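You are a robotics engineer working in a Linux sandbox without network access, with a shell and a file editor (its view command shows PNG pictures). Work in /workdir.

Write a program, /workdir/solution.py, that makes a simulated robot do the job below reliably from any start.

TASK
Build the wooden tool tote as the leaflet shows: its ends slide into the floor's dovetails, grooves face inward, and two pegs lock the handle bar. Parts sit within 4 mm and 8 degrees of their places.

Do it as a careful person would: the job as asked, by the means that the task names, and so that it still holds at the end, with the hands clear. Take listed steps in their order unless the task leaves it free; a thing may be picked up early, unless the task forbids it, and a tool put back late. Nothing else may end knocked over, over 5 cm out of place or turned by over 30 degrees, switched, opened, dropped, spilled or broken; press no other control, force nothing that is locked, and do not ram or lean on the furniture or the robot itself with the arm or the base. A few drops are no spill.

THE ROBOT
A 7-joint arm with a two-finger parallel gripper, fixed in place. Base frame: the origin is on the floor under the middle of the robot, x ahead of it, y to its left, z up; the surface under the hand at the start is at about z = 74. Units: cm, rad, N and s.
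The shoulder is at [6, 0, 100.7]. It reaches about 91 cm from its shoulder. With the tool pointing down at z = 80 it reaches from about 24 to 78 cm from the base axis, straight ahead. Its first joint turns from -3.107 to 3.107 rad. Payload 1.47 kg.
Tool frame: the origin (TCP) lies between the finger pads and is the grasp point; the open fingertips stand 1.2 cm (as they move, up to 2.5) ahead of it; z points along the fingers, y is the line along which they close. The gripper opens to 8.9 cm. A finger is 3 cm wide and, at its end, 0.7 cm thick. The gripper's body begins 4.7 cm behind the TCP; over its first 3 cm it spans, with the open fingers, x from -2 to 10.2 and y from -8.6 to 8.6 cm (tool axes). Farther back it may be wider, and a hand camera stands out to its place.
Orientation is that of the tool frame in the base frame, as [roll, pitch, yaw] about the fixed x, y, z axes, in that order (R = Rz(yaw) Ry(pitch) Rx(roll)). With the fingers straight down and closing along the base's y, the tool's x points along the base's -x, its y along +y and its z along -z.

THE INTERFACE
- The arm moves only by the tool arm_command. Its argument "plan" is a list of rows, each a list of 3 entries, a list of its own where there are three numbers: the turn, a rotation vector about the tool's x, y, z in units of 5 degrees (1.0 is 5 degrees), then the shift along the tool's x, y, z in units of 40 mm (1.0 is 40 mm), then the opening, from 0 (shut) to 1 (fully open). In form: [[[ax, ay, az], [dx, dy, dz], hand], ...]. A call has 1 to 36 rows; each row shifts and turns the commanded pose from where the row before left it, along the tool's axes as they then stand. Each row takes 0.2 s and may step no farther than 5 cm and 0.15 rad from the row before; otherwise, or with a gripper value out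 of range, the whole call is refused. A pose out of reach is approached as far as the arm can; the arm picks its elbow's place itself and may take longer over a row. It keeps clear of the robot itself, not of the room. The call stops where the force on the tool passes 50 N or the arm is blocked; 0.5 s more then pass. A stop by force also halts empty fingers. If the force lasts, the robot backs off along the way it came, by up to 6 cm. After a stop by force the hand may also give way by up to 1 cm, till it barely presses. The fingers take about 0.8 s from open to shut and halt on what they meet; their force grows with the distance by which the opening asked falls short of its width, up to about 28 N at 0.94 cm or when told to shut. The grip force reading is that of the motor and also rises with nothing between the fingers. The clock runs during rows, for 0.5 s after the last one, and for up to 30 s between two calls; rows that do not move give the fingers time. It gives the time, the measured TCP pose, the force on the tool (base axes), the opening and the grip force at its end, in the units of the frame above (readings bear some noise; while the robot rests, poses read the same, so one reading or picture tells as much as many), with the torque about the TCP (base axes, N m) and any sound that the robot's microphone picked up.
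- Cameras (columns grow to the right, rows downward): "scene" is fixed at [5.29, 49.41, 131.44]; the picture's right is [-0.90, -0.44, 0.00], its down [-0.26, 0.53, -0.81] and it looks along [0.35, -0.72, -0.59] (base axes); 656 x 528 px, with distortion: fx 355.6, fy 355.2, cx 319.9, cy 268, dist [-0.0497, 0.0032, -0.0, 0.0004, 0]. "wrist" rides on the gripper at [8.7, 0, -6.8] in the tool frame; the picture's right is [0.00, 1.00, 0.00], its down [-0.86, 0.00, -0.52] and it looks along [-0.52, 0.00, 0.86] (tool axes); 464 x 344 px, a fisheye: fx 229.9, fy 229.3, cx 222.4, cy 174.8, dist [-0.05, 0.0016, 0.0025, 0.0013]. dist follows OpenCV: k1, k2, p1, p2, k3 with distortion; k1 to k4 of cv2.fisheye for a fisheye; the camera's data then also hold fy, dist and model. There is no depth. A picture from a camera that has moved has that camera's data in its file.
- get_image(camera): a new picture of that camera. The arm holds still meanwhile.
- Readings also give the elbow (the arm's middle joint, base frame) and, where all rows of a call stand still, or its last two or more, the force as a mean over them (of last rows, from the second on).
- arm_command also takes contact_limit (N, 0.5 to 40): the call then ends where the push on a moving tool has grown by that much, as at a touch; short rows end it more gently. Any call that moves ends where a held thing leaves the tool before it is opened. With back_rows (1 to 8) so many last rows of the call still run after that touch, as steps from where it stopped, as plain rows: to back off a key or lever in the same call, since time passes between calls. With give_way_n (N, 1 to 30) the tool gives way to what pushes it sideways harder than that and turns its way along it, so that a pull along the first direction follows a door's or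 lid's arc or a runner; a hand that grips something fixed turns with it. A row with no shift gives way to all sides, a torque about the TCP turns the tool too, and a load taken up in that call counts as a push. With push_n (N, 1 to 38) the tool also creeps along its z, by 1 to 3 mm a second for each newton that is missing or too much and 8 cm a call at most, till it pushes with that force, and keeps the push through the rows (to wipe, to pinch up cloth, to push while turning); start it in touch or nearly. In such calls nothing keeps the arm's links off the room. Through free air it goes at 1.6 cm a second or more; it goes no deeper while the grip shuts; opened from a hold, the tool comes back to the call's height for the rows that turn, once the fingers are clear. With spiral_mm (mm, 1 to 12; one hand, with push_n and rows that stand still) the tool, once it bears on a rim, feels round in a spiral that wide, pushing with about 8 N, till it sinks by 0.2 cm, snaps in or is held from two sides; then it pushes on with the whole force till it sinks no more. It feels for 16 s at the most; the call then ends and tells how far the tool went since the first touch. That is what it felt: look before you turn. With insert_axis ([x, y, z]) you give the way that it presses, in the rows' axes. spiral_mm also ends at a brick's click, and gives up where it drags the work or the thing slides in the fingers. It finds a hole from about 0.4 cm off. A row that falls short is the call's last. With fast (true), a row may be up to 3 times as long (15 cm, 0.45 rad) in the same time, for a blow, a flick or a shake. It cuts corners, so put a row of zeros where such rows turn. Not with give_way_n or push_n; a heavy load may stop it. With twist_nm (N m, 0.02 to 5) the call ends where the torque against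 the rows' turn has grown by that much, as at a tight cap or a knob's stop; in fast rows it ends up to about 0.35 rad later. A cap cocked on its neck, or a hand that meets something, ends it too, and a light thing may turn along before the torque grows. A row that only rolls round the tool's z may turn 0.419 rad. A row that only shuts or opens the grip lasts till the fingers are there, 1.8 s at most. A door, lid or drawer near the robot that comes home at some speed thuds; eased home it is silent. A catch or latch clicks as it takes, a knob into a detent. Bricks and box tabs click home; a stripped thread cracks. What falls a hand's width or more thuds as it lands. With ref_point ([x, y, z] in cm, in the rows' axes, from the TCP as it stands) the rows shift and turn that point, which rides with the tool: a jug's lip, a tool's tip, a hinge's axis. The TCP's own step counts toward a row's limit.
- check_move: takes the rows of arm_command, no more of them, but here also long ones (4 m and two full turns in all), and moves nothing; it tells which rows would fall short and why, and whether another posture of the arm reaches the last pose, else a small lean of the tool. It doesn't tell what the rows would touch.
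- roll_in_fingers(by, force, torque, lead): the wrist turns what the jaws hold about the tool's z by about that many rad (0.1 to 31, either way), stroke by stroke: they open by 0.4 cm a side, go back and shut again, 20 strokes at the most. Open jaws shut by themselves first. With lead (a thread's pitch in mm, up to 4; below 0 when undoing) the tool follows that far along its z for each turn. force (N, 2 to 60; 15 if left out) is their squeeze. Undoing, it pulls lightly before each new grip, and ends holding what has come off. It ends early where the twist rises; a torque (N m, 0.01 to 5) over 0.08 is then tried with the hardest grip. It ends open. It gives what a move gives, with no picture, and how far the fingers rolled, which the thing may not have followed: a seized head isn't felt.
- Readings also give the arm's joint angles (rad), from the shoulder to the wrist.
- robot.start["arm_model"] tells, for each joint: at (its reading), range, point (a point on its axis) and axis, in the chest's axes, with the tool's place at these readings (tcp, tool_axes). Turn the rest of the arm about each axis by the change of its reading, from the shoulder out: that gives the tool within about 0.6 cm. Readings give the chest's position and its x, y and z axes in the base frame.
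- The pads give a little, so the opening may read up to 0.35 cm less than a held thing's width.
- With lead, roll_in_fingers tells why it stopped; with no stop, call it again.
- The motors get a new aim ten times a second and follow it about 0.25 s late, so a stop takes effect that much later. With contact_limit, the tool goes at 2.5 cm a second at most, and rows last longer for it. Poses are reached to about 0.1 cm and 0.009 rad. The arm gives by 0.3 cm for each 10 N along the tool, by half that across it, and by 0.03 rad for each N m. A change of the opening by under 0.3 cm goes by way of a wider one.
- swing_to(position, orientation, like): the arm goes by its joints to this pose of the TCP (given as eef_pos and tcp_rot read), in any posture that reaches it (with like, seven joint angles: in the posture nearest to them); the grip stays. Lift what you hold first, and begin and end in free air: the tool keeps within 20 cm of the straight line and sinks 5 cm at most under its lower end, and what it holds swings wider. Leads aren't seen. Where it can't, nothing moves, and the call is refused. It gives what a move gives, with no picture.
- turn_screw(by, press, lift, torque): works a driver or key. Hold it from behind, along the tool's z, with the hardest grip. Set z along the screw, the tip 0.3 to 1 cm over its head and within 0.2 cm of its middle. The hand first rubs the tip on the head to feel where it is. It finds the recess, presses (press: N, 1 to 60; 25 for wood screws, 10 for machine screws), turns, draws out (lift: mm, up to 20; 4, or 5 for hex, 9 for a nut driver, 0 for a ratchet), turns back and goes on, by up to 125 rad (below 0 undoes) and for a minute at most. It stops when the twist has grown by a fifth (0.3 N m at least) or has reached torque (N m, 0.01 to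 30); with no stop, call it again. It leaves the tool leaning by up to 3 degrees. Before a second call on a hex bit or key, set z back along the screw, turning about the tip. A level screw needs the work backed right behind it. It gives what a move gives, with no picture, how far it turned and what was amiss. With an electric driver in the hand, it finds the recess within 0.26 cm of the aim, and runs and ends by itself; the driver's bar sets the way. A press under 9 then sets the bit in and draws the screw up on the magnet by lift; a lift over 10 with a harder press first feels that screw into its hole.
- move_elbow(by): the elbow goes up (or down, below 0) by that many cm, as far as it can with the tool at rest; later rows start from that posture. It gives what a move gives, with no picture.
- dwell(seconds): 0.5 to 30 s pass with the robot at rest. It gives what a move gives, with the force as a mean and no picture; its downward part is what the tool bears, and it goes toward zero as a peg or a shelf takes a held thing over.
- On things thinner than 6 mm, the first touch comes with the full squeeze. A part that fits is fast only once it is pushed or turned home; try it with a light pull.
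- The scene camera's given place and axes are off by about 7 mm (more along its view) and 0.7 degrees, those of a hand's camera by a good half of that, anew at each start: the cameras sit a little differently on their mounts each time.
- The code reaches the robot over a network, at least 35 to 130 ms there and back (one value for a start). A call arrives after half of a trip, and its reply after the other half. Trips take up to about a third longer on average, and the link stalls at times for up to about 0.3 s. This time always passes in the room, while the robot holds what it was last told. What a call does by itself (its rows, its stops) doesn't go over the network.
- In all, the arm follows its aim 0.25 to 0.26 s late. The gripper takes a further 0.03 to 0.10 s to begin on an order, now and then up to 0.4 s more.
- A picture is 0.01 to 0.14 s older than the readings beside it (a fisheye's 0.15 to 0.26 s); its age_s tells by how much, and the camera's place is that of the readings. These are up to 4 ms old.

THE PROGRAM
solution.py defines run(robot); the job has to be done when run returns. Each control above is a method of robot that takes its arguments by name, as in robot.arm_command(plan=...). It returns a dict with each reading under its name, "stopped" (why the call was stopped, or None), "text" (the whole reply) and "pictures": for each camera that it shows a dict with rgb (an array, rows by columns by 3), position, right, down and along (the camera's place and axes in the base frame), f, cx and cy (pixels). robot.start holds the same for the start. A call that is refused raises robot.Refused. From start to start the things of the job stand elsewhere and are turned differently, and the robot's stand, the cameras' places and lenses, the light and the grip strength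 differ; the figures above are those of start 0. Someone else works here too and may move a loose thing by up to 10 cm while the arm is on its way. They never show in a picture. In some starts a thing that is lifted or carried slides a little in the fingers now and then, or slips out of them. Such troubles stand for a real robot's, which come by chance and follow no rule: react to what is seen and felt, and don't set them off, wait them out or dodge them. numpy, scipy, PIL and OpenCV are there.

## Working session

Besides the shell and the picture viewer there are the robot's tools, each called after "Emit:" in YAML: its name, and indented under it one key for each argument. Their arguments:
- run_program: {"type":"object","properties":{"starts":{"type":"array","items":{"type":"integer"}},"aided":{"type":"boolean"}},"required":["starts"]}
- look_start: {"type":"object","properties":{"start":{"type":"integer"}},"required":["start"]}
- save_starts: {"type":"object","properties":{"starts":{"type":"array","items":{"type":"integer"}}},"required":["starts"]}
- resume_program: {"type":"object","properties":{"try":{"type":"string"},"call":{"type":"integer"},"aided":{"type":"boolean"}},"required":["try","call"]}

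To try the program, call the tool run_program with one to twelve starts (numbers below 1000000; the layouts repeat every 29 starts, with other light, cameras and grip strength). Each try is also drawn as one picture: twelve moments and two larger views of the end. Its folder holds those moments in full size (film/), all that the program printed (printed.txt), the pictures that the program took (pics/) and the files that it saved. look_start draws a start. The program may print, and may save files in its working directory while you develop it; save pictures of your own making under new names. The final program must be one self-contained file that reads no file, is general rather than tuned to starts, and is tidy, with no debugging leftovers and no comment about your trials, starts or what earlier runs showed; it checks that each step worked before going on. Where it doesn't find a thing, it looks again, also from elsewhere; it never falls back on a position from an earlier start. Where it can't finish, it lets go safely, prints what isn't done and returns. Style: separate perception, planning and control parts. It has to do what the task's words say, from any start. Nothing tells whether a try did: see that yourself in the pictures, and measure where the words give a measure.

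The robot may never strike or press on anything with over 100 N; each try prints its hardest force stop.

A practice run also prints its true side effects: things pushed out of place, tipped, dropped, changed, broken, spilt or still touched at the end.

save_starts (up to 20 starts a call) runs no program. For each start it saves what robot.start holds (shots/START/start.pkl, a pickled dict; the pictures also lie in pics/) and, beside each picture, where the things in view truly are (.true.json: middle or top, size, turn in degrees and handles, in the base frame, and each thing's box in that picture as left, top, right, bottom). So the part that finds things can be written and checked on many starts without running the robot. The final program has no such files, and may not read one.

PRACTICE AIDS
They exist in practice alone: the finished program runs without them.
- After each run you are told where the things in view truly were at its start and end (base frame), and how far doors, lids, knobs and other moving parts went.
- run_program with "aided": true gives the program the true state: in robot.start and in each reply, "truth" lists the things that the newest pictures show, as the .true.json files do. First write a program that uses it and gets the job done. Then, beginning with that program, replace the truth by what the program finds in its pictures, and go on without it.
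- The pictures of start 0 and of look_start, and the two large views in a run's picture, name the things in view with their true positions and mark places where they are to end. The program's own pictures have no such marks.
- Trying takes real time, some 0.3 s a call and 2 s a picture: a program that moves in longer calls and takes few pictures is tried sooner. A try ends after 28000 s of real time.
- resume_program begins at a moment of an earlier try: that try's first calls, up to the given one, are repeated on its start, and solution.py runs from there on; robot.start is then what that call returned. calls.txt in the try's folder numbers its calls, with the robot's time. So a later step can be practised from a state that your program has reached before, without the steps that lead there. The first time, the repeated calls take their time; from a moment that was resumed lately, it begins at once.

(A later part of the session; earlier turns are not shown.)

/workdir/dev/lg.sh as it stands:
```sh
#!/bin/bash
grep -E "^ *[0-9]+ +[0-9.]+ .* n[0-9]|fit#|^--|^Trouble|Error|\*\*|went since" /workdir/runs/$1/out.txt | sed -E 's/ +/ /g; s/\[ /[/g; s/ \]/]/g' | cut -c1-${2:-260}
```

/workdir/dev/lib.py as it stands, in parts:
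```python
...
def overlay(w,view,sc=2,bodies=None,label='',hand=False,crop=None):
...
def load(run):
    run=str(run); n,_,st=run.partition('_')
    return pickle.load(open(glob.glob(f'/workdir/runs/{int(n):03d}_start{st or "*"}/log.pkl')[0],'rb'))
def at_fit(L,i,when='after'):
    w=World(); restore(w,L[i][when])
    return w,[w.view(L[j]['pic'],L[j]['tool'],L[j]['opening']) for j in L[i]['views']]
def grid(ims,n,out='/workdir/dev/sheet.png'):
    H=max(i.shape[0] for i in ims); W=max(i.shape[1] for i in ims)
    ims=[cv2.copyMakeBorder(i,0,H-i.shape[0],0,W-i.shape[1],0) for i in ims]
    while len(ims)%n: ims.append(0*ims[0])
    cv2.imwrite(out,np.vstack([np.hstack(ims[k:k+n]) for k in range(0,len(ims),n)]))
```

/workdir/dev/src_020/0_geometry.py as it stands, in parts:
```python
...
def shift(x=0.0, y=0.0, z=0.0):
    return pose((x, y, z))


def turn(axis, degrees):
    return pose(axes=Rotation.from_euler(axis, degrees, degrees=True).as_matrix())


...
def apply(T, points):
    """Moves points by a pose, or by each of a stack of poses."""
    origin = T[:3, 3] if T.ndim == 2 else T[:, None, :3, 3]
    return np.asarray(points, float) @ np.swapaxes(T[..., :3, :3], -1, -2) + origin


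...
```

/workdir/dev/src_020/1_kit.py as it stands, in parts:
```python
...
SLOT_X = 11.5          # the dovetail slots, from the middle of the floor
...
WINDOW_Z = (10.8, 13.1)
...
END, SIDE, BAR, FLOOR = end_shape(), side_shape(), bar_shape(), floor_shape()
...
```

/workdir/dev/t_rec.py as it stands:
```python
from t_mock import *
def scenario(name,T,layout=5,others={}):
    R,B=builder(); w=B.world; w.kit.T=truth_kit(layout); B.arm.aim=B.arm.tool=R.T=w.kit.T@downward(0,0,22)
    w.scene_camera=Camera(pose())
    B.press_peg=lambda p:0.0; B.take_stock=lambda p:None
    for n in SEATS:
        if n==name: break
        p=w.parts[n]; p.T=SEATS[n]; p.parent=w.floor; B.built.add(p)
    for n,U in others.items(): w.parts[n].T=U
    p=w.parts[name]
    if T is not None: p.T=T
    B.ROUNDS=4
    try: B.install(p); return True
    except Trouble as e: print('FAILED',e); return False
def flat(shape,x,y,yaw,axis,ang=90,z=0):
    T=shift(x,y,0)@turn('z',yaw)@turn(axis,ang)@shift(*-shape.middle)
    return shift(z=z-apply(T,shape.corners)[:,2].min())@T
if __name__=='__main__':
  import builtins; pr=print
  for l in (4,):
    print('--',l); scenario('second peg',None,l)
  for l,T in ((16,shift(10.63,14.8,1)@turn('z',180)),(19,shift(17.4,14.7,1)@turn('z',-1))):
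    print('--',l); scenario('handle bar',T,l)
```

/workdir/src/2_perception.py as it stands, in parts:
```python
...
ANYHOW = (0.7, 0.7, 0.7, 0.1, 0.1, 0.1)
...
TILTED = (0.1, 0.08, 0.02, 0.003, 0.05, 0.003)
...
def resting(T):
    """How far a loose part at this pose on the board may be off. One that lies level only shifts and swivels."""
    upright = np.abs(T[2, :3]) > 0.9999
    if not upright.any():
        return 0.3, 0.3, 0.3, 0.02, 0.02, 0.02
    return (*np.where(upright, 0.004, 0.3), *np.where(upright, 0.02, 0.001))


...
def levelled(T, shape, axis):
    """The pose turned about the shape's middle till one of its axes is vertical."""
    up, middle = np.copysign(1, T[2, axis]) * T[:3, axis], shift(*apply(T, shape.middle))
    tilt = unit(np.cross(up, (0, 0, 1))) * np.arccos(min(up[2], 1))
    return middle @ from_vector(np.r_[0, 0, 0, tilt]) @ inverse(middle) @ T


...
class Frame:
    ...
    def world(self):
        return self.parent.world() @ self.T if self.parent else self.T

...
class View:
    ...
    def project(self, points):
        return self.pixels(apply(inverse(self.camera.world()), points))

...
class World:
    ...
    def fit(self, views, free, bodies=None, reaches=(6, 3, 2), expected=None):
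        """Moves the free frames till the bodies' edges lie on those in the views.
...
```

```bash
cd /workdir; dev/lg.sh 021_start10 250 | sed -n '/choose handle bar/,$p' | cut -c1-250 | head -100
```

```text
** choose handle bar exact w2.0 (3.0 11.8 4.1 f-0 t0,-0) -> (14.5 -0.2 14.7 f0 t0,-0) checks 1 0.9s
191 512.7 hover<approach n23 at [2.97 11.67 7.26] e[-0.05 -0.13 0.18 | 1 0 0] F [0.4 0.1 -0.] M [-0.01 0.02 0.03] w 3.29 
 fit#104 inspect kit[0.02 -0.00 0.00 | 0 0 1] handle bar [0.05 0.06 -0.00 | -0 -1 -3] s0.95 b132 floor s0.86 fit s0.90
193 516.3 pick<advance n11 at [3.12 11.87 4.02] e[0.09 0.06 -0.07 | 1 0 1] F [0.8 -0.1 0.3] M [0.01 -0.01 -0.03] w 3.29 co=5 
194 517.4 set_opening<grip n1 at [3.12 11.87 4.03] e[0.09 0.06 -0.06 | 1 0 1] F [-0.6 0.6 0.8] M [0.01 0.05 -0.] w 2.03 
195 520.1 carry<advance n7 at [3.04 11.87 6.3] e[0.01 0.06 -0.04 | 1 0 1] F [0.9 -0.5 -1.] M [-0.01 -0.01 0.] w 2.03 co=8 
196 534.4 carry<advance n36 at [28.26 7.63 14.25] e[0.12 -0.02 -0.09 | 0 -1 -2] F [0.7 0.3 -1.7] M [0.01 0.01 -0.] w 2.03 co=4 
197 540.2 carry<advance n16 at [32.4 0. 14.61] e[0.11 0.14 -0.07 | 0 -1 -3] F [-0.6 0.9 -1.1] M [0.01 -0.04 0.01] w 2.03 co=4 
198 540.9 carry<advance n1 at [32.41 0. 14.6] e[0.13 0.14 -0.08 | 0 -1 -3] F [-0.4 -0.2 -0.6] M [0.01 -0.04 0.01] w 2.03 co=4 
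199 543.1 enter_window<fit_bar n8 at [31.51 -0.07 14.68] e[0.23 0.15 0.00 | 0 -1 0] F [-0.7 0. -1.] M [-0.01 -0.03 0.] w 2.03 co=6 
 fit#107 check_hold kit[0.08 0.02 -0.03 | 0 0 -1] grip[-0.06 -0.01 -0.05 | -0 0 0] first end [0.03 -0.18 0.03 | -0 -4 -3] s0.92 b42 second end [-0.10 -0.13 0.01 | 1 49 -2] s0.63 b0 handle bar [28.38 -0.06 0.18 | -1 -2 -0] s0.91 b108 floor s0.90 fit s
** leans [np.float64(-0.01), np.float64(-0.55)]
202 547.8 feel_to<enter_window n11 at [30.44 -0.19 14.65] e[0.10 0.03 -0.03 | 0 -1 1] F [-0.4 0.1 -0.2] M [0.01 -0.07 0.02] w 2.03 co=4 
203 555.5 wiggle<enter_window n36 at [29.53 -0.15 14.64] e[0.08 0.07 -0.04 | 0 -1 1] F [0.7 -0.1 -0.6] M [0.02 0.02 0.01] w 2.03 co=7 
 fit#110 check_hold kit[-0.02 0.02 -0.01 | 0 0 0] grip[-0.05 -0.01 -0.05 | 0 0 0] first end [0.04 -0.15 0.03 | -1 -4 -3] s0.92 b40 second end [-0.13 -0.15 0.01 | 1 52 -2] s0.65 b2 handle bar [26.52 -0.19 0.11 | -1 -2 -2] s0.91 b107 floor s0.89 fit s0
** leans [np.float64(-0.01), np.float64(-0.55)]
206 559.9 enter_window<fit_bar n10 at [31.21 -0.06 14.64] e[-0.03 0.04 -0.04 | 0 -1 -3] F [-0.4 0.1 -1.2] M [-0. -0.04 -0.02] w 2.03 co=6 
 fit#113 check_hold kit[-0.01 -0.01 -0.00 | 0 0 0] grip[-0.04 -0.01 -0.05 | -0 0 0] first end [0.04 -0.14 0.03 | -1 -5 -3] s0.93 b43 second end [-0.16 -0.17 0.01 | 1 54 -2] s0.62 b-2 handle bar [28.19 -0.05 0.10 | -0 -2 -1] s0.91 b110 floor s0.90 fit
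** leans [np.float64(-0.02), np.float64(-0.55)]
209 564.1 feel_to<enter_window n10 at [30.35 -0.12 14.75] e[0.03 -0.04 0.06 | 0 -3 6] F [0.1 -0.1 -0.7] M [0.04 -0.05 -0.04] w 2.03 co=4 
210 571.9 wiggle<enter_window n36 at [29.55 -0.08 14.66] e[0.12 0.00 -0.03 | -2 -1 6] F [-0.1 -0.3 -1.] M [0. -0.06 0.03] w 2.03 co=7 
 fit#116 check_hold kit[0.02 0.00 -0.00 | 0 0 -0] grip[-0.04 -0.01 -0.04 | 0 -0 0] first end [0.03 -0.18 0.03 | -1 -6 -2] s0.91 b39 second end [-0.18 -0.17 0.02 | 1 56 -2] s0.59 b-3 handle bar [26.50 -0.08 0.12 | -1 -1 8] s0.93 b116 floor s0.90 fit s
** leans [np.float64(-0.04), np.float64(-0.55)]
213 576.1 enter_window<fit_bar n10 at [31.18 -0.22 14.68] e[-0.05 -0.05 -0.01 | -2 -1 -0] F [-0.1 0.4 -1.3] M [-0. -0.01 0.] w 2.03 co=6 
 fit#119 check_hold kit[-0.04 -0.04 0.01 | 0 -0 0] grip[-0.04 -0.01 -0.04 | 0 -0 1] first end [0.03 -0.18 0.03 | -1 -5 -2] s0.92 b41 second end [-0.21 -0.17 0.02 | 1 59 -2] s0.60 b-3 handle bar [28.19 -0.17 0.12 | -1 -2 0] s0.89 b102 floor s0.90 fit 
** leans [np.float64(-0.04), np.float64(-0.56)]
216 580.4 feel_to<enter_window n10 at [30.45 -0.2 14.64] e[0.11 -0.03 -0.05 | 0 -3 -0] F [-0.5 0.4 -0.6] M [-0.01 -0.04 -0.01] w 2.03 co=4 
217 588.2 wiggle<enter_window n36 at [29.54 -0.13 14.67] e[0.10 0.05 -0.02 | -2 -1 -0] F [0.3 0.4 -1.2] M [-0.01 -0.01 0.02] w 2.03 co=7 
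 fit#122 check_hold kit[0.02 0.01 0.00 | 0 -0 -0] grip[-0.05 -0.01 -0.04 | 0 -1 1] first end [0.02 -0.19 0.03 | -1 -5 -2] s0.92 b39 second end [-0.24 -0.16 0.02 | 1 60 -2] s0.58 b-4 handle bar [26.49 -0.13 0.12 | -2 -2 -0] s0.92 b109 floor s0.90 fit 
** leans [np.float64(-0.04), np.float64(-0.55)]
220 592.5 join<advance n10 at [32.31 -0.19 14.62] e[0.07 -0.04 -0.08 | -2 -0 -1] F [0.5 0.4 -0.5] M [0.02 -0.04 0.02] w 2.03 co=12 
Trouble with the handle bar: it does not go into the window.
221 594.4 carry<put_away n4 at [32.3 -0.21 14.6] e[0.06 -0.06 -0.10 | -2 -0 -1] F [0.8 -0.6 -0.5] M [-0. -0.03 0.01] w 2.03 co=8 
222 608.0 carry<put_away n36 at [9.09 10.68 14.38] e[0.26 -0.15 -0.07 | -2 -2 0] F [0.2 -0.5 -0.2] M [0.02 -0.09 -0.01] w 2.03 co=4 
223 614.5 carry<put_away n17 at [3.25 11.61 6.34] e[0.21 -0.18 -0.10 | -2 -2 0] F [0.3 -0. 0.1] M [0.05 -0.09 0.02] w 2.03 co=4 
224 617.0 carry<put_away n10 at [3.3 11.67 4.87] e[0.25 -0.12 -0.07 | -2 -0 0] F [-0.1 -0.4 -0.8] M [0.01 -0.02 -0.] w 2.03 co=4 
225 619.0 slide<put_away n7 at [3.24 11.69 4.15] e[0.20 -0.10 0.01 | -2 -2 0] F [0.4 -0.1 -1.] M [-0.02 -0.02 -0.04] w 2.03 co=4.0 
226 621.2 let_go<put_away n7 at [3.23 11.66 8.17] e[0.19 -0.14 0.03 | -2 -2 0] F [-0.2 -0.8 -0.3] M [-0.03 0.01 -0.01] w 3.32 
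228 628.2 hover<look_from n32 at [11.33 3.92 23.02] e[0.13 -0.08 0.02 | 5 1 -0] F [0.6 -0. -0.1] M [-0.02 0.01 0.02] w 3.32 
231 631.1 hover<look_from n11 at [0.27 -1.06 22.85] e[0.07 -0.06 -0.15 | 2 3 1] F [-0.4 0.1 -0.4] M [-0.02 -0.02 0.04] w 3.32 
234 634.0 hover<look_from n11 at [-10.72 4.01 23.1] e[0.08 0.01 0.10 | -5 -1 -1] F [-0.8 0.3 -0.4] M [-0.03 0.03 0.01] w 3.32 
 fit#126 take_stock kit[-0.07 0.01 0.00 | -0 -0 -0] floor s0.94 fit s0.89 LOW second end 0.58 -41
** search#127 handle bar True mid [0.307 11.907 2.11] up [0.016 -0.217 0.976] head -180 s0.96 b286 12s
** choose handle bar exact None checks 0 0.0s
** choose handle bar stow None checks 0 0.0s
** choose handle bar stow None checks 0 0.0s
** choose handle bar stow None checks 0 0.0s
** choose handle bar stow None checks 0 0.0s
** choose handle bar stow None checks 0 0.0s
** choose handle bar stow None checks 0 0.0s
** choose handle bar stow None checks 0 0.0s
** choose handle bar stow None checks 0 0.0s
** choose handle bar stow None checks 0 0.0s
** choose handle bar stow None checks 0 0.0s
** choose handle bar stow None checks 0 0.0s
** choose handle bar stow None checks 0 0.0s
** choose handle bar stow None checks 0 0.0s
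** choose handle bar stow None checks 0 0.0s
** choose handle bar stow None checks 0 0.0s
** choose handle bar stow None checks 0 0.0s
** choose handle bar stow None checks 0 0.0s
** choose handle bar stow None checks 0 0.0s
** choose handle bar stow None checks 0 0.0s
** choose handle bar stow None checks 0 0.0s
** choose handle bar stow None checks 0 0.0s
** choose handle bar stow None checks 0 0.0s
** choose handle bar stow None checks 0 0.0s
** choose handle bar stow None checks 0 0.0s
** choose handle bar stow None checks 0 0.0s
** choose handle bar stow None checks 0 0.0s
** choose handle bar stow None checks 0 0.0s
** choose handle bar stow None checks 0 0.0s
** choose handle bar stow None checks 0 0.0s
** choose handle bar stow None checks 0 0.0s
** choose handle bar stow None checks 0 0.0s
** choose handle bar stow None checks 0 0.0s
** choose handle bar stow None checks 0 0.0s
** choose handle bar stow None checks 0 0.0s
** choose handle bar stow None checks 0 0.0s
** choose handle bar stow None checks 0 0.0s
** choose handle bar stow None checks 0 0.0s
** choose handle bar stow None checks 0 0.0s
** choose handle bar stow None checks 0 0.0s
** choose handle bar stow None checks 0 0.0s
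** choose handle bar stow None checks 0 0.0s
** choose handle bar stow None checks 0 0.0s
** choose handle bar stow None checks 0 0.0s
** choose handle bar stow None checks 0 0.0s
** choose handle bar stow None checks 0 0.0s
** choose handle bar stow None checks 0 0.0s
** choose handle bar stow None checks 0 0.0s
** choose handle bar stow None checks 0 0.0s
** choose handle bar stow None checks 0 0.0s
** choose handle bar stow None checks 0 0.0s
** choose handle bar stow None checks 0 0.0s
** choose handle bar stow None checks 0 0.0s
** choose handle bar stow None checks 0 0.0s
** choose handle bar stow None checks 0 0.0s
** choose handle bar stow None checks 0 0.0s
** choose handle bar stow None checks 0 0.0s
```

```bash
cd /workdir; dev/lg.sh 021_start10 230 | sed -n '/search#127/,$p' | grep -v "stow None" | cut -c1-230 | head -40; echo ......; dev/lg.sh 021_start10 230 | sed -n '/search#176/,$p' | grep -v "stow None" | cut -c1-230 | head -70
```

```text
** search#127 handle bar True mid [0.307 11.907 2.11] up [0.016 -0.217 0.976] head -180 s0.96 b286 12s
** choose handle bar exact None checks 0 0.0s
** choose handle bar exact None checks 0 0.0s
** choose handle bar exact None checks 0 0.0s
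** choose handle bar exact None checks 0 0.0s
237 658.4 hover<approach n12 at [0.26 11.93 7.48] e[-0.05 0.02 0.03 | 0 -1 5] F [0.1 0.4 -0.2] M [0.01 -0. -0.01] w 0.00 
 fit#129 inspect kit[0.03 0.00 0.01 | 0 0 -1] handle bar [0.34 0.12 0.20 | 12 -342 3122] s0.79 b46 floor s0.85 fit s0.82
 ** refit handle bar [0.00 -0.02 0.09 | -0 2 0] s0.81 b54 0.5s
239 662.8 drag<stow n15 at [0.26 11.94 5.68] e[-0.01 0.03 0.14 | 2 -3 2] F [0.4 0.4 0.5] M [-0.02 0.01 -0.03] w 0.00 co=3 stopped in row 15: TOUCH 
240 670.6 drag<stow n36 at [9.13 11.92 5.63] e[0.03 0.01 -0.04 | 3 3 -5] F [-3.9 -0.5 6.2] M [-0.03 0.07 -0.01] w 0.00 pu=5 
241 672.9 drag<stow n9 at [11.49 11.89 5.64] e[0.15 -0.01 0.02 | -2 -2 0] F [-2.8 -0.1 5.7] M [-0.01 0.16 -0.02] w 0.00 pu=5 
242 674.7 drag<stow n6 at [11.48 11.94 8.54] e[-0.02 0.05 -0.10 | -0 -2 0] F [0.3 -0.6 0.4] M [0.02 0.04 0.02] w 0.00 
244 681.7 hover<look_from n32 at [22.25 3.98 22.86] e[-0.06 -0.02 -0.14 | 3 -1 -1] F [-0.2 -0.2 -0.5] M [0.01 0.05 0.01] w 0.00 
247 684.6 hover<look_from n11 at [11.26 -1. 22.92] e[-0.05 0.00 -0.08 | -2 -4 3] F [-0.1 0.6 -0.5] M [-0.01 -0. 0.01] w 0.00 
250 687.5 hover<look_from n11 at [0.38 3.93 22.97] e[0.08 -0.07 -0.03 | 0 1 4] F [-0.8 -0.4 -0.1] M [-0.01 0.01 0.] w 0.00 
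 fit#133 take_stock kit[-0.02 -0.02 -0.01 | -0 0 0] floor s0.90 fit s0.87
** search#134 handle bar True mid [0.215 11.908 2.111] up [-0.001 0.184 0.983] head 0 s0.97 b263 12s
** choose handle bar exact None checks 0 0.0s
** choose handle bar exact None checks 0 0.0s
** choose handle bar exact None checks 0 0.0s
** choose handle bar exact None checks 0 0.0s
253 711.5 hover<approach n11 at [0.25 11.91 7.39] e[0.04 -0.00 0.03 | -2 1 -1] F [-0.4 0.4 -0.2] M [-0.02 0.01 -0.03] w 0.00 
 fit#136 inspect kit[0.04 0.03 0.01 | 0 0 -1] handle bar [0.24 0.09 0.10 | 190 -3 0] s0.69 b12 floor s0.77 fit s0.84
 ** refit handle bar [0.70 0.04 0.11 | 12 -0 -0] s0.79 b47 0.5s
255 716.0 drag<stow n16 at [0.88 11.87 5.66] e[-0.01 0.04 0.31 | -4 -5 -0] F [-0.3 1. 0.8] M [-0.05 0.01 0.01] w 0.00 co=3 stopped in row 16: TOUCH 
256 723.8 drag<stow n36 at [9.8 11.85 5.62] e[0.06 -0.04 -0.04 | 1 1 1] F [-2.7 -0.9 5.5] M [-0.05 0.09 -0.02] w 0.00 pu=5 
257 725.5 drag<stow n6 at [11.33 11.83 5.63] e[0.05 -0.04 0.01 | 2 -1 0] F [-3.7 -0.1 4.8] M [-0.04 0.17 -0.01] w 0.00 pu=5 
258 727.5 drag<stow n7 at [11.42 11.82 8.51] e[0.09 -0.01 -0.12 | 2 0 -0] F [0.3 -0.1 0.3] M [-0.04 0.05 -0.01] w 0.00 
260 734.5 hover<look_from n32 at [22.17 4.01 22.89] e[-0.04 0.01 -0.11 | 6 -4 -1] F [-0.5 -0.6 -0.4] M [0.05 -0.02 0.01] w 0.00 
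263 737.4 hover<look_from n11 at [11.29 -0.9 22.87] e[0.07 0.10 -0.13 | -5 -4 1] F [1.3 0. 0.6] M [0.01 0. -0.01] w 0.00 
266 740.3 hover<look_from n11 at [0.23 4.06 22.96] e[0.01 0.06 -0.04 | -0 -1 2] F [0.2 0.2 -0.5] M [-0.01 0.01 0.02] w 0.00 
 fit#140 take_stock kit[-0.01 -0.02 -0.02 | -0 0 1] floor s0.90 fit s0.87
** search#141 handle bar True mid [0.181 12.016 1.987] up [0.008 0.976 0.216] head 180 s0.97 b254 12s
** choose handle bar exact None checks 0 0.0s
** choose handle bar exact None checks 0 0.0s
** choose handle bar exact None checks 0 0.0s
** choose handle bar exact None checks 0 0.0s
269 763.8 hover<approach n11 at [0.28 11.95 7.27] e[0.10 -0.07 -0.06 | -1 -3 -3] F [-0.3 0.6 0.6] M [0. -0.04 -0.01] w 0.00 
 fit#143 inspect kit[-0.00 0.01 0.02 | 0 0 -1] handle bar [0.03 0.19 0.00 | 17 1965 2444] s0.65 b-1 floor s0.85 fit s0.84
 ** refit handle bar [-0.70 0.22 0.03 | -4 6 -3] s0.84 b66 0.5s
......
** search#176 handle bar True mid [0.283 12.203 2.099] up [0.003 0.193 -0.981] head 178 s0.97 b268 12s
** choose handle bar exact w2.0 (-7.7 11.8 5.4 f178 t-11,-0) -> (19.5 -0.1 16.2 f0 t-0,0) checks 1 0.4s
349 1023.1 hover<approach n27 at [-7.62 11.49 7.15] e[0.12 0.06 -0.19 | 4 -1 -1] F [0.9 -0.6 0.9] M [0.04 0. -0.] w 3.29 
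 fit#178 inspect kit[0.01 -0.04 0.00 | -0 -0 0] handle bar [0.46 0.43 -0.28 | -17 -299 3096] s0.82 b63 floor s0.92 fit s0.91
351 1026.2 pick<advance n9 at [-7.58 11.91 5.21] e[0.02 0.05 0.10 | -2 -3 -2] F [0.1 0.1 -1.] M [-0.01 -0.01 0.02] w 3.29 co=5 
352 1027.4 set_opening<grip n1 at [-7.59 11.9 5.22] e[0.01 0.04 0.11 | -2 -3 -2] F [0.1 -0.1 1.] M [-0.04 0.04 -0.02] w 2.05 
353 1030.0 carry<advance n9 at [-7.61 11.94 8.19] e[-0.01 0.08 0.08 | 0 -1 -2] F [-0.7 -0. -0.9] M [0.01 0.08 -0.] w 2.05 co=8 
354 1044.5 carry<advance n36 at [25.04 11.49 8.34] e[-0.03 -0.01 0.22 | -2 1 -2] F [-0.1 -0.8 -0.4] M [0.03 0.04 -0.02] w 2.05 co=4 
355 1049.5 carry<advance n36 at [31.94 11.59 11.59] e[-1.36 2.98 -4.68 | 41 -24 775] F [-0.6 0.1 -0.4] M [0.01 0.01 0.01] w 0.00 co=4 stopped in row 13: the held thing left the tool 
Trouble with the handle bar: it slipped in the fingers.
358 1053.8 hover<look_from n18 at [25.9 -1.04 22.91] e[-0.10 -0.04 -0.09 | -2 -5 -2] F [-0.4 0.4 0.5] M [-0. 0.01 -0.02] w 0.00 
361 1056.7 hover<look_from n11 at [14.95 4.13 23.09] e[-0.05 0.13 0.09 | -1 2 -1] F [-1.5 -0.5 0.8] M [0.01 0.01 -0.] w 0.00 
 fit#181 take_stock kit[-0.01 0.07 -0.01 | 0 0 1] first peg [-0.04 0.01 -0.00 | -0 0 -3] s0.54 b-2 second peg [0.08 -0.02 -0.00 | -0 0 -4] s0.89 b20 floor s0.89 fit s0.94
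** search#182 handle bar True mid [40.144 13.94 0.579] up [-0.064 -0.01 -0.998] head -3 s0.87 b108 8s
** choose handle bar exact None checks 0 0.1s
** choose handle bar exact None checks 0 0.1s
** choose handle bar stow w2.0 (31.3 14.3 3.9 f-3 t1,-41) -> (-3.0 -13.7 24.3 f270 t0,45) checks 2 4.5s
** choose handle bar stow w2.0 (31.3 14.3 3.9 f-3 t1,-41) -> (-1.1 -12.9 24.3 f-45 t-0,45) checks 2 1.3s
** choose handle bar stow w2.0 (31.3 14.3 3.9 f-3 t1,-41) -> (-0.3 -11.0 24.3 f-0 t0,45) checks 2 1.1s
** choose handle bar stow w2.0 (31.3 14.3 3.9 f-3 t1,-41) -> (-1.1 -9.1 24.3 f45 t0,45) checks 2 4.4s
** choose handle bar stow w2.0 (31.3 14.3 3.9 f-3 t1,-41) -> (-3.0 -13.7 24.3 f270 t0,45) checks 2 3.5s
** choose handle bar stow w2.0 (31.3 14.3 3.9 f-3 t1,-41) -> (-1.1 -12.9 24.3 f-45 t-0,45) checks 2 1.3s
** choose handle bar stow w2.0 (31.3 14.3 3.9 f-3 t1,-41) -> (-0.3 -11.0 24.3 f-0 t-0,45) checks 2 1.1s
** choose handle bar stow w2.0 (31.3 14.3 3.9 f-3 t1,-41) -> (-1.1 -9.1 24.3 f45 t0,45) checks 2 2.8s
** choose handle bar stow w2.0 (31.3 14.3 3.9 f-3 t1,-41) -> (-3.0 -13.7 24.3 f270 t0,45) checks 2 3.4s
** choose handle bar stow w2.0 (31.3 14.3 3.9 f-3 t1,-41) -> (-1.1 -12.9 24.3 f-45 t-0,45) checks 2 1.0s
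** choose handle bar stow w2.0 (31.3 14.3 3.9 f-3 t1,-41) -> (-0.3 -11.0 24.3 f-0 t0,45) checks 1 0.6s
** choose handle bar stow w2.0 (31.3 14.3 3.9 f-3 t1,-41) -> (-1.1 -9.1 24.3 f45 t0,45) checks 1 2.0s
** choose handle bar stow w2.0 (31.3 14.3 3.9 f-3 t1,-41) -> (-3.0 -13.7 24.3 f270 t0,45) checks 2 3.6s
** choose handle bar stow w2.0 (31.3 14.3 3.9 f-3 t1,-41) -> (-1.1 -12.9 24.3 f-45 t-0,45) checks 2 1.3s
** choose handle bar stow w2.0 (31.3 14.3 3.9 f-3 t1,-41) -> (-0.3 -11.0 24.3 f-0 t-0,45) checks 1 0.6s
** choose handle bar stow w2.0 (31.3 14.3 3.9 f-3 t1,-41) -> (-1.1 -9.1 24.3 f45 t0,45) checks 1 1.8s
** choose handle bar stow w2.0 (31.3 14.3 3.9 f-3 t1,-41) -> (-3.0 8.3 24.3 f270 t0,45) checks 2 5.3s
** choose handle bar stow w2.0 (31.3 14.3 3.9 f-3 t1,-41) -> (-1.1 9.1 24.3 f-45 t-0,45) checks 2 4.3s
** choose handle bar stow w2.0 (31.3 14.3 3.9 f-3 t1,-41) -> (-4.9 9.1 24.3 f225 t0,45) checks 2 4.1s
** choose handle bar stow w2.0 (31.3 14.3 3.9 f-3 t1,-41) -> (-3.0 8.3 24.3 f270 t0,45) checks 2 4.9s
** choose handle bar stow w2.0 (31.3 14.3 3.9 f-3 t1,-41) -> (-1.1 9.1 24.3 f-45 t-0,45) checks 2 4.4s
** choose handle bar stow w2.0 (31.3 14.3 3.9 f-3 t1,-41) -> (-4.9 9.1 24.3 f225 t-0,45) checks 2 4.4s
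** choose handle bar stow w2.0 (31.3 14.3 3.9 f-3 t1,-41) -> (-3.0 8.3 24.3 f270 t0,45) checks 2 5.9s
** choose handle bar stow w2.0 (31.3 14.3 3.9 f-3 t1,-41) -> (-1.1 9.1 24.3 f-45 t-0,45) checks 2 5.7s
** choose handle bar stow w2.0 (31.3 14.3 3.9 f-3 t1,-41) -> (-4.9 9.1 24.3 f225 t-0,45) checks 2 5.1s
** choose handle bar stow w2.0 (31.3 14.3 3.9 f-3 t1,-41) -> (-3.0 8.3 24.3 f270 t0,45) checks 2 5.9s
** choose handle bar stow w2.0 (31.3 14.3 3.9 f-3 t1,-41) -> (-1.1 9.1 24.3 f-45 t-0,45) checks 2 4.8s
** choose handle bar stow w2.0 (31.3 14.3 3.9 f-3 t1,-41) -> (-4.9 9.1 24.3 f225 t-0,45) checks 2 4.4s
** choose handle bar stow w2.0 (31.3 14.3 3.9 f-3 t1,-41) -> (26.0 -2.7 24.3 f-90 t0,45) checks 2 0.8s
** choose handle bar stow w2.0 (31.3 14.3 3.9 f-3 t1,-41) -> (27.9 -1.9 24.3 f-45 t-0,45) checks 2 0.5s
** choose handle bar stow w2.0 (31.3 14.3 3.9 f-3 t1,-41) -> (23.3 0.0 24.3 f180 t0,45) checks 2 0.8s
** choose handle bar stow w2.0 (31.3 14.3 3.9 f-3 t1,-41) -> (24.1 -1.9 24.3 f225 t0,45) checks 2 1.0s
** choose handle bar stow w2.0 (31.3 14.3 3.9 f-3 t1,-41) -> (26.0 -2.7 24.3 f-90 t0,45) checks 2 0.9s
** choose handle bar stow w2.0 (31.3 14.3 3.9 f-3 t1,-41) -> (27.9 -1.9 24.3 f-45 t-0,45) checks 2 0.5s
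** choose handle bar stow w2.0 (31.3 14.3 3.9 f-3 t1,-41) -> (23.3 0.0 24.3 f180 t-0,45) checks 2 0.8s
** choose handle bar stow w2.0 (31.3 14.3 3.9 f-3 t1,-41) -> (24.1 -1.9 24.3 f225 t-0,45) checks 2 0.8s
** choose handle bar stow w2.0 (31.3 14.3 3.9 f-3 t1,-41) -> (26.0 -2.7 24.3 f-90 t0,45) checks 2 0.8s
** choose handle bar stow w2.0 (31.3 14.3 3.9 f-3 t1,-41) -> (27.9 -1.9 24.3 f-45 t-0,45) checks 2 0.5s
** choose handle bar stow w2.0 (31.3 14.3 3.9 f-3 t1,-41) -> (23.3 0.0 24.3 f180 t-0,45) checks 2 0.8s
** choose handle bar stow w2.0 (31.3 14.3 3.9 f-3 t1,-41) -> (24.1 -1.9 24.3 f225 t-0,45) checks 2 0.9s
** choose handle bar stow w2.0 (31.3 14.3 3.9 f-3 t1,-41) -> (26.0 -2.7 24.3 f-90 t0,45) checks 2 0.9s
** choose handle bar stow w2.0 (31.3 14.3 3.9 f-3 t1,-41) -> (27.9 -1.9 24.3 f-45 t-0,45) checks 2 0.5s
** choose handle bar stow w2.0 (31.3 14.3 3.9 f-3 t1,-41) -> (23.3 0.0 24.3 f180 t-0,45) checks 2 0.8s
** choose handle bar stow w2.0 (31.3 14.3 3.9 f-3 t1,-41) -> (24.1 -1.9 24.3 f225 t-0,45) checks 2 0.9s
** choose handle bar stow w2.0 (31.3 14.3 3.9 f-3 t1,-41) -> (-27.0 -1.7 24.3 f270 t0,45) checks 2 4.5s
** choose handle bar stow w2.0 (31.3 14.3 3.9 f-3 t1,-41) -> (-25.1 -0.9 24.3 f-45 t-0,45) checks 2 3.5s
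** choose handle bar stow w2.0 (31.3 14.3 3.9 f-3 t1,-41) -> (-24.3 1.0 24.3 f-0 t0,45) checks 2 4.8s
** choose handle bar stow w2.0 (31.3 14.3 3.9 f-3 t1,-41) -> (-27.0 -1.7 24.3 f270 t0,45) checks 2 5.0s
** choose handle bar stow w2.0 (31.3 14.3 3.9 f-3 t1,-41) -> (-25.1 -0.9 24.3 f-45 t-0,45) checks 2 3.5s
** choose handle bar stow w2.0 (31.3 14.3 3.9 f-3 t1,-41) -> (-24.3 1.0 24.3 f-0 t0,45) checks 2 5.5s
** choose handle bar stow w2.0 (31.3 14.3 3.9 f-3 t1,-41) -> (-27.0 -1.7 24.3 f270 t0,45) checks 2 4.2s
** choose handle bar stow w2.0 (31.3 14.3 3.9 f-3 t1,-41) -> (-25.1 -0.9 24.3 f-45 t-0,45) checks 2 3.3s
** choose handle bar stow w2.0 (31.3 14.3 3.9 f-3 t1,-41) -> (-24.3 1.0 24.3 f-0 t0,45) checks 2 6.1s
** choose handle bar stow w2.0 (31.3 14.3 3.9 f-3 t1,-41) -> (-27.0 -1.7 24.3 f270 t0,45) checks 2 3.7s
```

```bash
cd /workdir; cat dev/show.py; cat dev/lib.py; cat dev/t_slid2.py; cat dev/t_search.py | head -60
```

```text
from lib import *
import sys
L=load(sys.argv[1]); mode=sys.argv[2]; ims=[]
for i in map(int,sys.argv[3].split(',')):
    w,V=at_fit(L,i)
    for v in V[-2:]:
        if ('w' in mode and v.fisheye) or ('s' in mode and not v.fisheye):
            b=[w.board] if 'r' in mode else None
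            sc=1.3 if 'm' in mode else 2
            if v.fisheye: ims.append(overlay(w,v,sc,b,label=str(i),hand='h' in mode))
            else:
                w.tool.T=v.tool; c=v.project(v.tool[:3,3][None]+(0,0,-3))[0]; x0=int(np.clip(c[0]-116,0,656-232)); y0=int(np.clip(c[1]-86,0,528-172))
                ims.append(overlay(w,v,2*sc,b,label=str(i),hand='h' in mode,crop=(x0,x0+232,y0,y0+172)))
grid(ims,3 if 'm' in mode else 2)
import glob,pickle,time,json
exec(''.join(open(f).read() for f in sorted(glob.glob('/workdir/src/[0-9]*.py'))))
from geo import sheet
np.set_printoptions(linewidth=200,suppress=True,precision=3)
def tool_of(d): return pose(d['eef_pos'],Rotation.from_euler('xyz',d['tcp_rot']).as_matrix())
def overlay(w,view,sc=2,bodies=None,label='',hand=False,crop=None):
    im=cv2.resize(view.rgb[...,::-1].astype(np.uint8),None,fx=sc,fy=sc,interpolation=cv2.INTER_CUBIC)
    for e in w.edges(view,bodies or w.bodies(),2):
        good=e.found&(abs(e.misses())<1)
        for p,g in zip(e.uv,good):
            cv2.circle(im,tuple(int(round(c)) for c in (p+.5)*sc-.5),1 if sc>1.6 else 0,(0,255,0) if g else (0,0,255),-1)
    if hand:
        s=view.hand
        for p in view.project(apply(view.tool,s.points)): cv2.circle(im,tuple(int(round(c)) for c in (p+.5)*sc-.5),0,(255,255,0),-1)
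    if crop: im=im[int(crop[2]*sc):int(crop[3]*sc),int(crop[0]*sc):int(crop[1]*sc)].copy()
    cv2.putText(im,label,(10,25),0,.7,(255,0,255),2)
    return im
def truth_kit(s):
    for t in json.load(open(f'/workdir/shots/{s}/pics/000_scene.true.json'))['things']:
        if t['name']=='tote end' and t['yaw']<0:
            T=shift(*t['centre'][:2],75.2)@turn('z',t['yaw']); return T@shift(20,7)
def restore(w,st):
    fr=dict(kit=w.kit,grip=w.grip,wc=w.wrist_camera,floor=w.floor,tool=w.tool,**w.parts)
    if 'sc' in st['fr']:
        w.scene_camera=w.scene_camera or Camera(pose()); fr['sc']=w.scene_camera
    for k,(T,p,sp) in st['fr'].items():
        fr[k].T=T.copy(); fr[k].parent=fr.get(p)
        if k in('wc','sc'): fr[k].spread=sp
    w.missing={w.parts[m] for m in st['missing']}
def load(run):
    run=str(run); n,_,st=run.partition('_')
    return pickle.load(open(glob.glob(f'/workdir/runs/{int(n):03d}_start{st or "*"}/log.pkl')[0],'rb'))
def at_fit(L,i,when='after'):
    w=World(); restore(w,L[i][when])
    return w,[w.view(L[j]['pic'],L[j]['tool'],L[j]['opening']) for j in L[i]['views']]
def grid(ims,n,out='/workdir/dev/sheet.png'):
    H=max(i.shape[0] for i in ims); W=max(i.shape[1] for i in ims)
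    ims=[cv2.copyMakeBorder(i,0,H-i.shape[0],0,W-i.shape[1],0) for i in ims]
    while len(ims)%n: ims.append(0*ims[0])
    cv2.imwrite(out,np.vstack([np.hstack(ims[k:k+n]) for k in range(0,len(ims),n)]))
from lib import *
import sys
L=load(sys.argv[1])
for i in map(int,sys.argv[2].split(',')):
    w,V=at_fit(L,i); p=[p for p in w.parts.values() if p.parent is w.grip][0]; T=w.grip.T
    s0=w.refit(V,w.grip,p,SLID,[]); print(i,p.name,'old %.2f %.0f'%s0)
    res=[]
    for off in SLIDES:
        w.grip.T=T@off; s=w.fit(V,{w.grip:SLID},[p],(8,4,2,2))[p]; d=to_vector(inverse(T)@w.grip.T); res.append((round(s.balance),round(s.share,2),np.round(d[[0,2]],2).tolist(),round(d[4]*1000)))
    for r in sorted(res,reverse=True)[:5]: print('   ',r)
from lib import *
import sys
L=load(15); got={}; ims=[]
for i,name in ((27,'first peg'),(34,'first divider'),(41,'first side'),(48,'handle bar'),(55,'first end')):
    w,V=at_fit(L,i)
    for n,T in got.items(): w.parts[n].T=T; w.parts[n].parent=w.kit; w.missing.discard(w.parts[n])
    p=w.parts[name]; t=time.time(); T0=p.T@turn('z',float(sys.argv[1]))
    S=Search(w,p,V,[between(RACKS[name][1],T0,s) for s in np.linspace(0.5,1.3,9)]); t1=time.time(); ok=S.run([]); got[name]=p.T
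    s=w.fit(V,{p:ANYHOW},[p],(2,))[p]
    print(name,ok,apply(p.world(),p.shape.middle),p.T[2,:3],'%.0f %.2f %.0f'%(heading(p.world()),*s),'%.1f %.1f'%(t1-t,time.time()-t1), S._scores(p.T[None]), S.room.clearance(p.T,p.shape.skin))
    ims.append(overlay(w,V[0],1,[p]))
    if name=='handle bar': E=S.clues[0].edges.max(0)
ims.append(np.dstack([np.clip((E.T[::-1]+.2)*250,0,255).astype(np.uint8)]*3)[:,50:514])
grid(ims,3)
```

```bash
cd /workdir/dev; cat > t_lean.py <<'E'
from lib import *
import sys
L=load(sys.argv[1]); ims=[]
for i in map(int,sys.argv[2].split(',')):
    for when in ('before','after'):
        w,V=at_fit(L,i,when); p=w.parts['second end']; v=V[-1]; w.tool.T=v.tool
        c=v.project(apply(p.world(),p.shape.middle)[None])[0]; x0,y0=int(c[0]-50),int(c[1]-40)
        ims.append(overlay(w,v,6,[p],label=when,crop=(x0,x0+100,y0,y0+80)))
    T=at_fit(L,i,'before')[0].parts['second end'].T
    for a in (-6,-4,-2,0,2,4,6):
        p.T=T@turn('y',a); s=w.fit(V,{p:TILTED},[p],(4,2,2))[p]
        print(i,a,'%.2f %.0f'%s,round(abs(apply(p.T,(0,0,WINDOW_Z[1]))[0])-SLOT_X,2))
grid(ims,2)
E
python3 t_lean.py 21_10 107
```

```text
107 -6 0.46 -27 -1.05
107 -4 0.45 -29 -1.04
107 -2 0.62 -1 -0.55
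107 0 0.90 24 0.04
107 2 0.90 24 0.04
107 4 0.63 -1 1.17
107 6 0.64 0 1.18
```

View /workdir/dev/sheet.png

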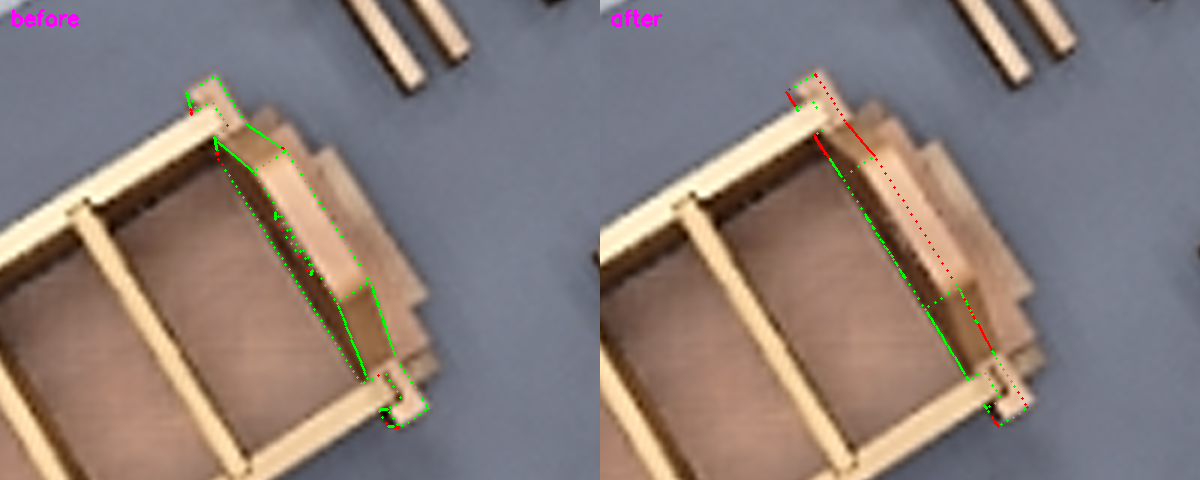

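```bash
cd /workdir/dev; cat > t_roll.py <<'E'
from lib import *
import sys
L=load(sys.argv[1]); ims=[]
for i in map(int,sys.argv[2].split(',')):
    w,V=at_fit(L,i); p=w.parts['handle bar']; T=p.T
    s=w.fit(V,{p:ANYHOW},[p],(2,))[p]; print(i,'found %.2f %.0f'%s)
    v=V[1]
    def crop(l):
        w.tool.T=v.tool; c=v.project(apply(p.world(),p.shape.middle)[None])[0]; x0,y0=int(c[0]-150),int(c[1]-30)
        if i==127: ims.append(overlay(w,v,4,[p],label=l,crop=(max(x0,0),x0+300,y0,y0+60)))
    crop('found')
    lv=levelled(T,BAR,np.argmax(abs(T[2,:3]))); lv=shift(z=2.2-lv[2,3])@lv
    for dy in (-.3,0,.3):
        p.T=shift(y=dy)@lv; s=w.fit(V,{p:resting(lv)},[p],(3,2,2))[p]; print('  level',dy,'%.2f %.0f'%s,p.T[:3,3])
    crop('level')
grid(ims,1)
E
python3 t_roll.py 21_10 127,134,141,176
```

```text
127 found 0.96 283
  level -0.3 0.96 237 [ 0.246 11.695  2.2  ]
  level 0 0.97 240 [ 0.247 11.696  2.2  ]
  level 0.3 0.46 -183 [ 0.237 12.059  2.2  ]
134 found 0.97 263
  level -0.3 0.95 185 [ 0.211 11.714  2.2  ]
  level 0 0.95 185 [ 0.209 11.715  2.2  ]
  level 0.3 0.55 -84 [ 0.226 11.878  2.2  ]
141 found 0.97 253
  level -0.3 0.96 156 [ 0.186 11.764  2.2  ]
  level 0 0.96 157 [ 0.188 11.766  2.2  ]
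  level 0.3 0.68 10 [ 0.176 11.808  2.2  ]
176 found 0.98 269
  level -0.3 0.97 200 [ 0.274 12.001  2.2  ]
  level 0 0.97 200 [ 0.274 12.004  2.2  ]
  level 0.3 0.42 -164 [ 0.302 12.363  2.2  ]
```

View /workdir/dev/sheet.png

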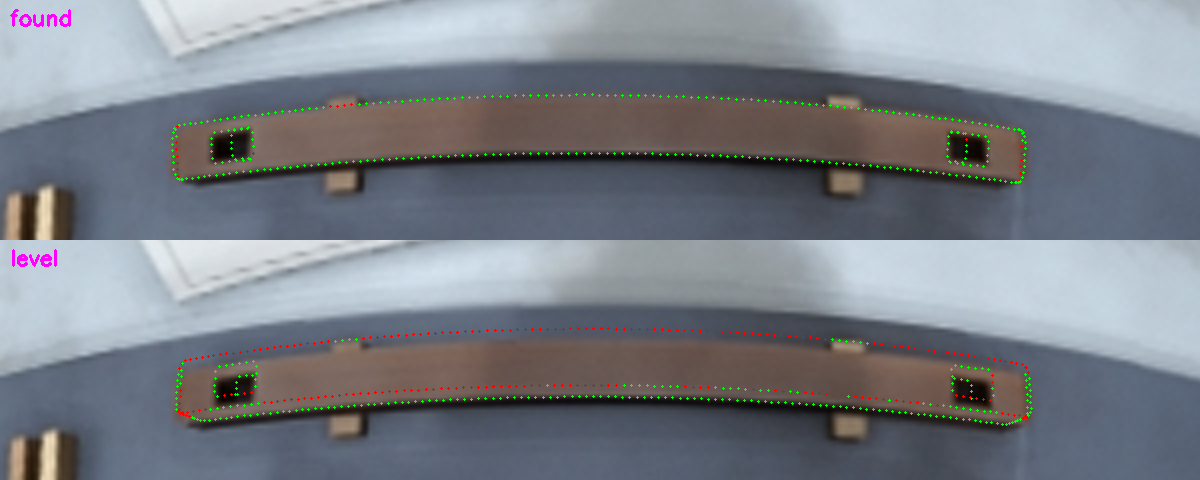

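```bash
cd /workdir/dev; cat fall_eval.py; cat fall.py | head -80
```

```text
import os; os.environ['OMP_NUM_THREADS']=os.environ['OPENBLAS_NUM_THREADS']='1'
from fall import *
import multiprocessing as mp
class Stop(Exception): pass
def trial(arg):
    name,k,layout,T=arg; t=time.time()
    R,B=builder(); w=B.world; w.kit.T=truth_kit(layout); B.arm.aim=B.arm.tool=R.T=w.kit.T@downward(0,0,22); w.scene_camera=Camera(pose())
    B.press_peg=lambda p:0.0; why=['']; kinds=[]; plan=B.plan; lee=[0]
    def stock(p):
        if not kinds or kinds[-1]!='D' or kinds.count('D')>3: raise Stop
        T=shift(z=.1)@B.trails[p][-1]; w.missing.discard(p); p.T=settled(fall(name,[(T,T)],np.random.default_rng(0),T_end=.5)[0][0],p.shape); kinds.append('')
    B.take_stock=stock; B.ROUNDS=7
    for n in SEATS:
        if n==name: break
        p=w.parts[n]; p.T=SEATS[n]; p.parent=w.floor; B.built.add(p)
    p=w.parts[name]; p.T=settled(T,p.shape); room=w.room
    def rm(without,leeway=0): lee[0]=max(lee[0],leeway); return room(without,leeway)
    w.room=rm
    def pl(part,joint=None,entered=False):
        P,m=plan(part,joint,entered); kinds.append(('E' if entered else 'J') if m.joint is joint else 'R' if m.joint.rims else 'L' if m.width else 'D'); return P,m
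    B.plan=pl; buf=io.StringIO()
    with contextlib.redirect_stdout(buf):
        try: B.install(p); ok=True
        except (Stop,Trouble): ok=False
    tr=[l for l in buf.getvalue().split('\n') if l.startswith('Trouble')]
    return name,k,ok,''.join(kinds),lee[0],tr[0].split(': ')[1][:22] if tr else '',time.time()-t
if __name__=='__main__':
    D=pickle.load(open('falls.pkl','rb')); pat=sys.argv[1] if len(sys.argv)>1 else ''; step=int(sys.argv[2]) if len(sys.argv)>2 else 1
    res=pickle.load(open('falls_res.pkl','rb')) if os.path.exists('falls_res.pkl') else {}
    with mp.Pool(2) as pool:
        for name,items in D.items():
            if not any(q in name for q in pat.split(',')): continue
            r=res[name]=pool.map(trial,[(name,k,l,T) for k,(l,a,T) in enumerate(items)][::step],1)
            print('%-15s ok %d/%d (leeway %d) %.0fs'%(name,sum(x[2] for x in r),len(r),sum(x[2] and x[4]>0 for x in r),np.mean([x[-1] for x in r])),dict(collections.Counter(x[3] for x in r if x[2])),'FAIL',' '.join('%d%s%s'%(x[1],x[3],'' if x[5].startswith('there is no way to') else '('+x[5]+')') for x in r if not x[2]),flush=True)
            pickle.dump(res,open('falls_res.pkl','wb'))
"""Offline stand-in for where parts land when they leave the fingers on their way."""
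from t_rec import *
import warnings,io,contextlib; warnings.simplefilter('ignore')
class Fine(Room): CELL=0.2; RANGE=1.0; HIGH=np.array([54.,32.,18.])
def carries(layout):
    R,B=builder(); w=B.world; w.kit.T=truth_kit(layout); B.arm.aim=B.arm.tool=R.T=w.kit.T@downward(0,0,22); w.scene_camera=Camera(pose())
    B.press_peg=lambda p:0.0; rec=collections.defaultdict(list); send=B.arm._send; on=[False]; carry=B.carry
    def c(*a): on[0]=True; carry(*a); on[0]=False
    def s(aims,**o):
        if on[0]:
            P=[inverse(w.kit.T)@T@inverse(B.grip()) for T in aims]; rec[B.held.name]+=list(zip(P,P[1:]))
        return send(aims,**o)
    B.carry=c; B.arm._send=s
    with contextlib.redirect_stdout(io.StringIO()):
        for n in SEATS: B.install(w.parts[n])
    return rec
def stage(name):
    w=World()
    for n in SEATS:
        if n==name: break
        w.parts[n].T=SEATS[n]
    return w
def fall(name,starts,rng,mu=0.5,T_end=1.1):
    w=stage(name); p=w.parts[name]; sh=p.shape
    room=Fine(-1.2,[(b.shape,w.place_of(b)) for b in w.bodies() if b is not p]); F=room.field; G=np.gradient(F,room.CELL)
    q=rng.uniform(sh.low,sh.high,(20000,3)); q=q[sh.distance(q)<0]; com=q.mean(0); q-=com
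    I=np.eye(3)*(q**2).sum(1).mean()-q.T@q/len(q); Ii=np.linalg.inv(I)
    pts=np.unique(np.vstack([sh.corners,sh.points[::3 if sh is not PEG else 2],sh.surface(120 if sh is not PEG else 20)[0]]).round(3),axis=0)-com
    x=np.array([apply(a,com) for a,b in starts]); v=np.array([apply(b,com) for a,b in starts]); v=(v-x)/.2*0.8+rng.normal(size=x.shape)*1.5; v[:,2]=0
    R=np.array([a[:3,:3] for a,b in starts]); om=rng.normal(size=x.shape)*.5; dt=2e-4; N=len(x)
    for it in range(int(T_end/dt)):
        if it%10==0:
            r=pts@R.transpose(0,2,1); c=np.clip(((r+x[:,None]-room.LOW)/room.CELL+.5).astype(int),0,np.array(F.shape)-1)
            ni,mi=np.nonzero(F[c[...,0],c[...,1],c[...,2]]<.6)
        r=np.einsum('nij,nj->ni',R[ni],pts[mi]); c=((r+x[ni]-room.LOW)/room.CELL).T
        d=-ndimage.map_coordinates(F,c,order=1,mode='nearest'); k=d>0; i=ni[k]; r=r[k]; d=d[k]; c=c[:,k]
        n=unit(np.stack([ndimage.map_coordinates(g,c,order=1,mode='nearest') for g in G],1)); cnt=np.bincount(i,minlength=N)[i]
        u=v[i]+np.cross(om[i],r); un=(u*n).sum(1); ut=u-un[:,None]*n
        fn=np.maximum(4e5*d-900*un,0)/cnt; f=fn[:,None]*n-unit(ut)*np.minimum(mu*fn,900*np.linalg.norm(ut,axis=1)/cnt)[:,None]
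        A=np.zeros((N,3)); M=np.zeros((N,3)); np.add.at(A,i,f); np.add.at(M,i,np.cross(r,f))
        ob=np.einsum('nji,nj->ni',R,om); al=(np.einsum('nji,nj->ni',R,M)-np.cross(ob,ob@I))@Ii
        v+=dt*(A+(0,0,-981)); om+=dt*np.einsum('nij,nj->ni',R,al); x+=dt*v; R=Rotation.from_rotvec(om*dt).as_matrix()@R
    return [pose(a,b)@shift(*-com) for a,b in zip(x,R)],np.linalg.norm(v,axis=1)
if __name__=='__main__':
    rng=np.random.default_rng(0); out={}
    recs=[carries(l) for l in (5,4)]
    for name in SEATS:
        t=time.time(); starts=[]
        for rec in recs:
            way=rec[name]; starts+=[way[k] for k in np.linspace(4,len(way)-1,20).astype(int)]
        T,v=fall(name,starts,rng); out[name]=list(zip([5]*20+[4]*20,[a for a,b in starts],T))
        print(name,len(way),'moving',(v>2).sum(),'%.0fs'%(time.time()-t),flush=True)
    pickle.dump(out,open('falls.pkl','wb'))
```

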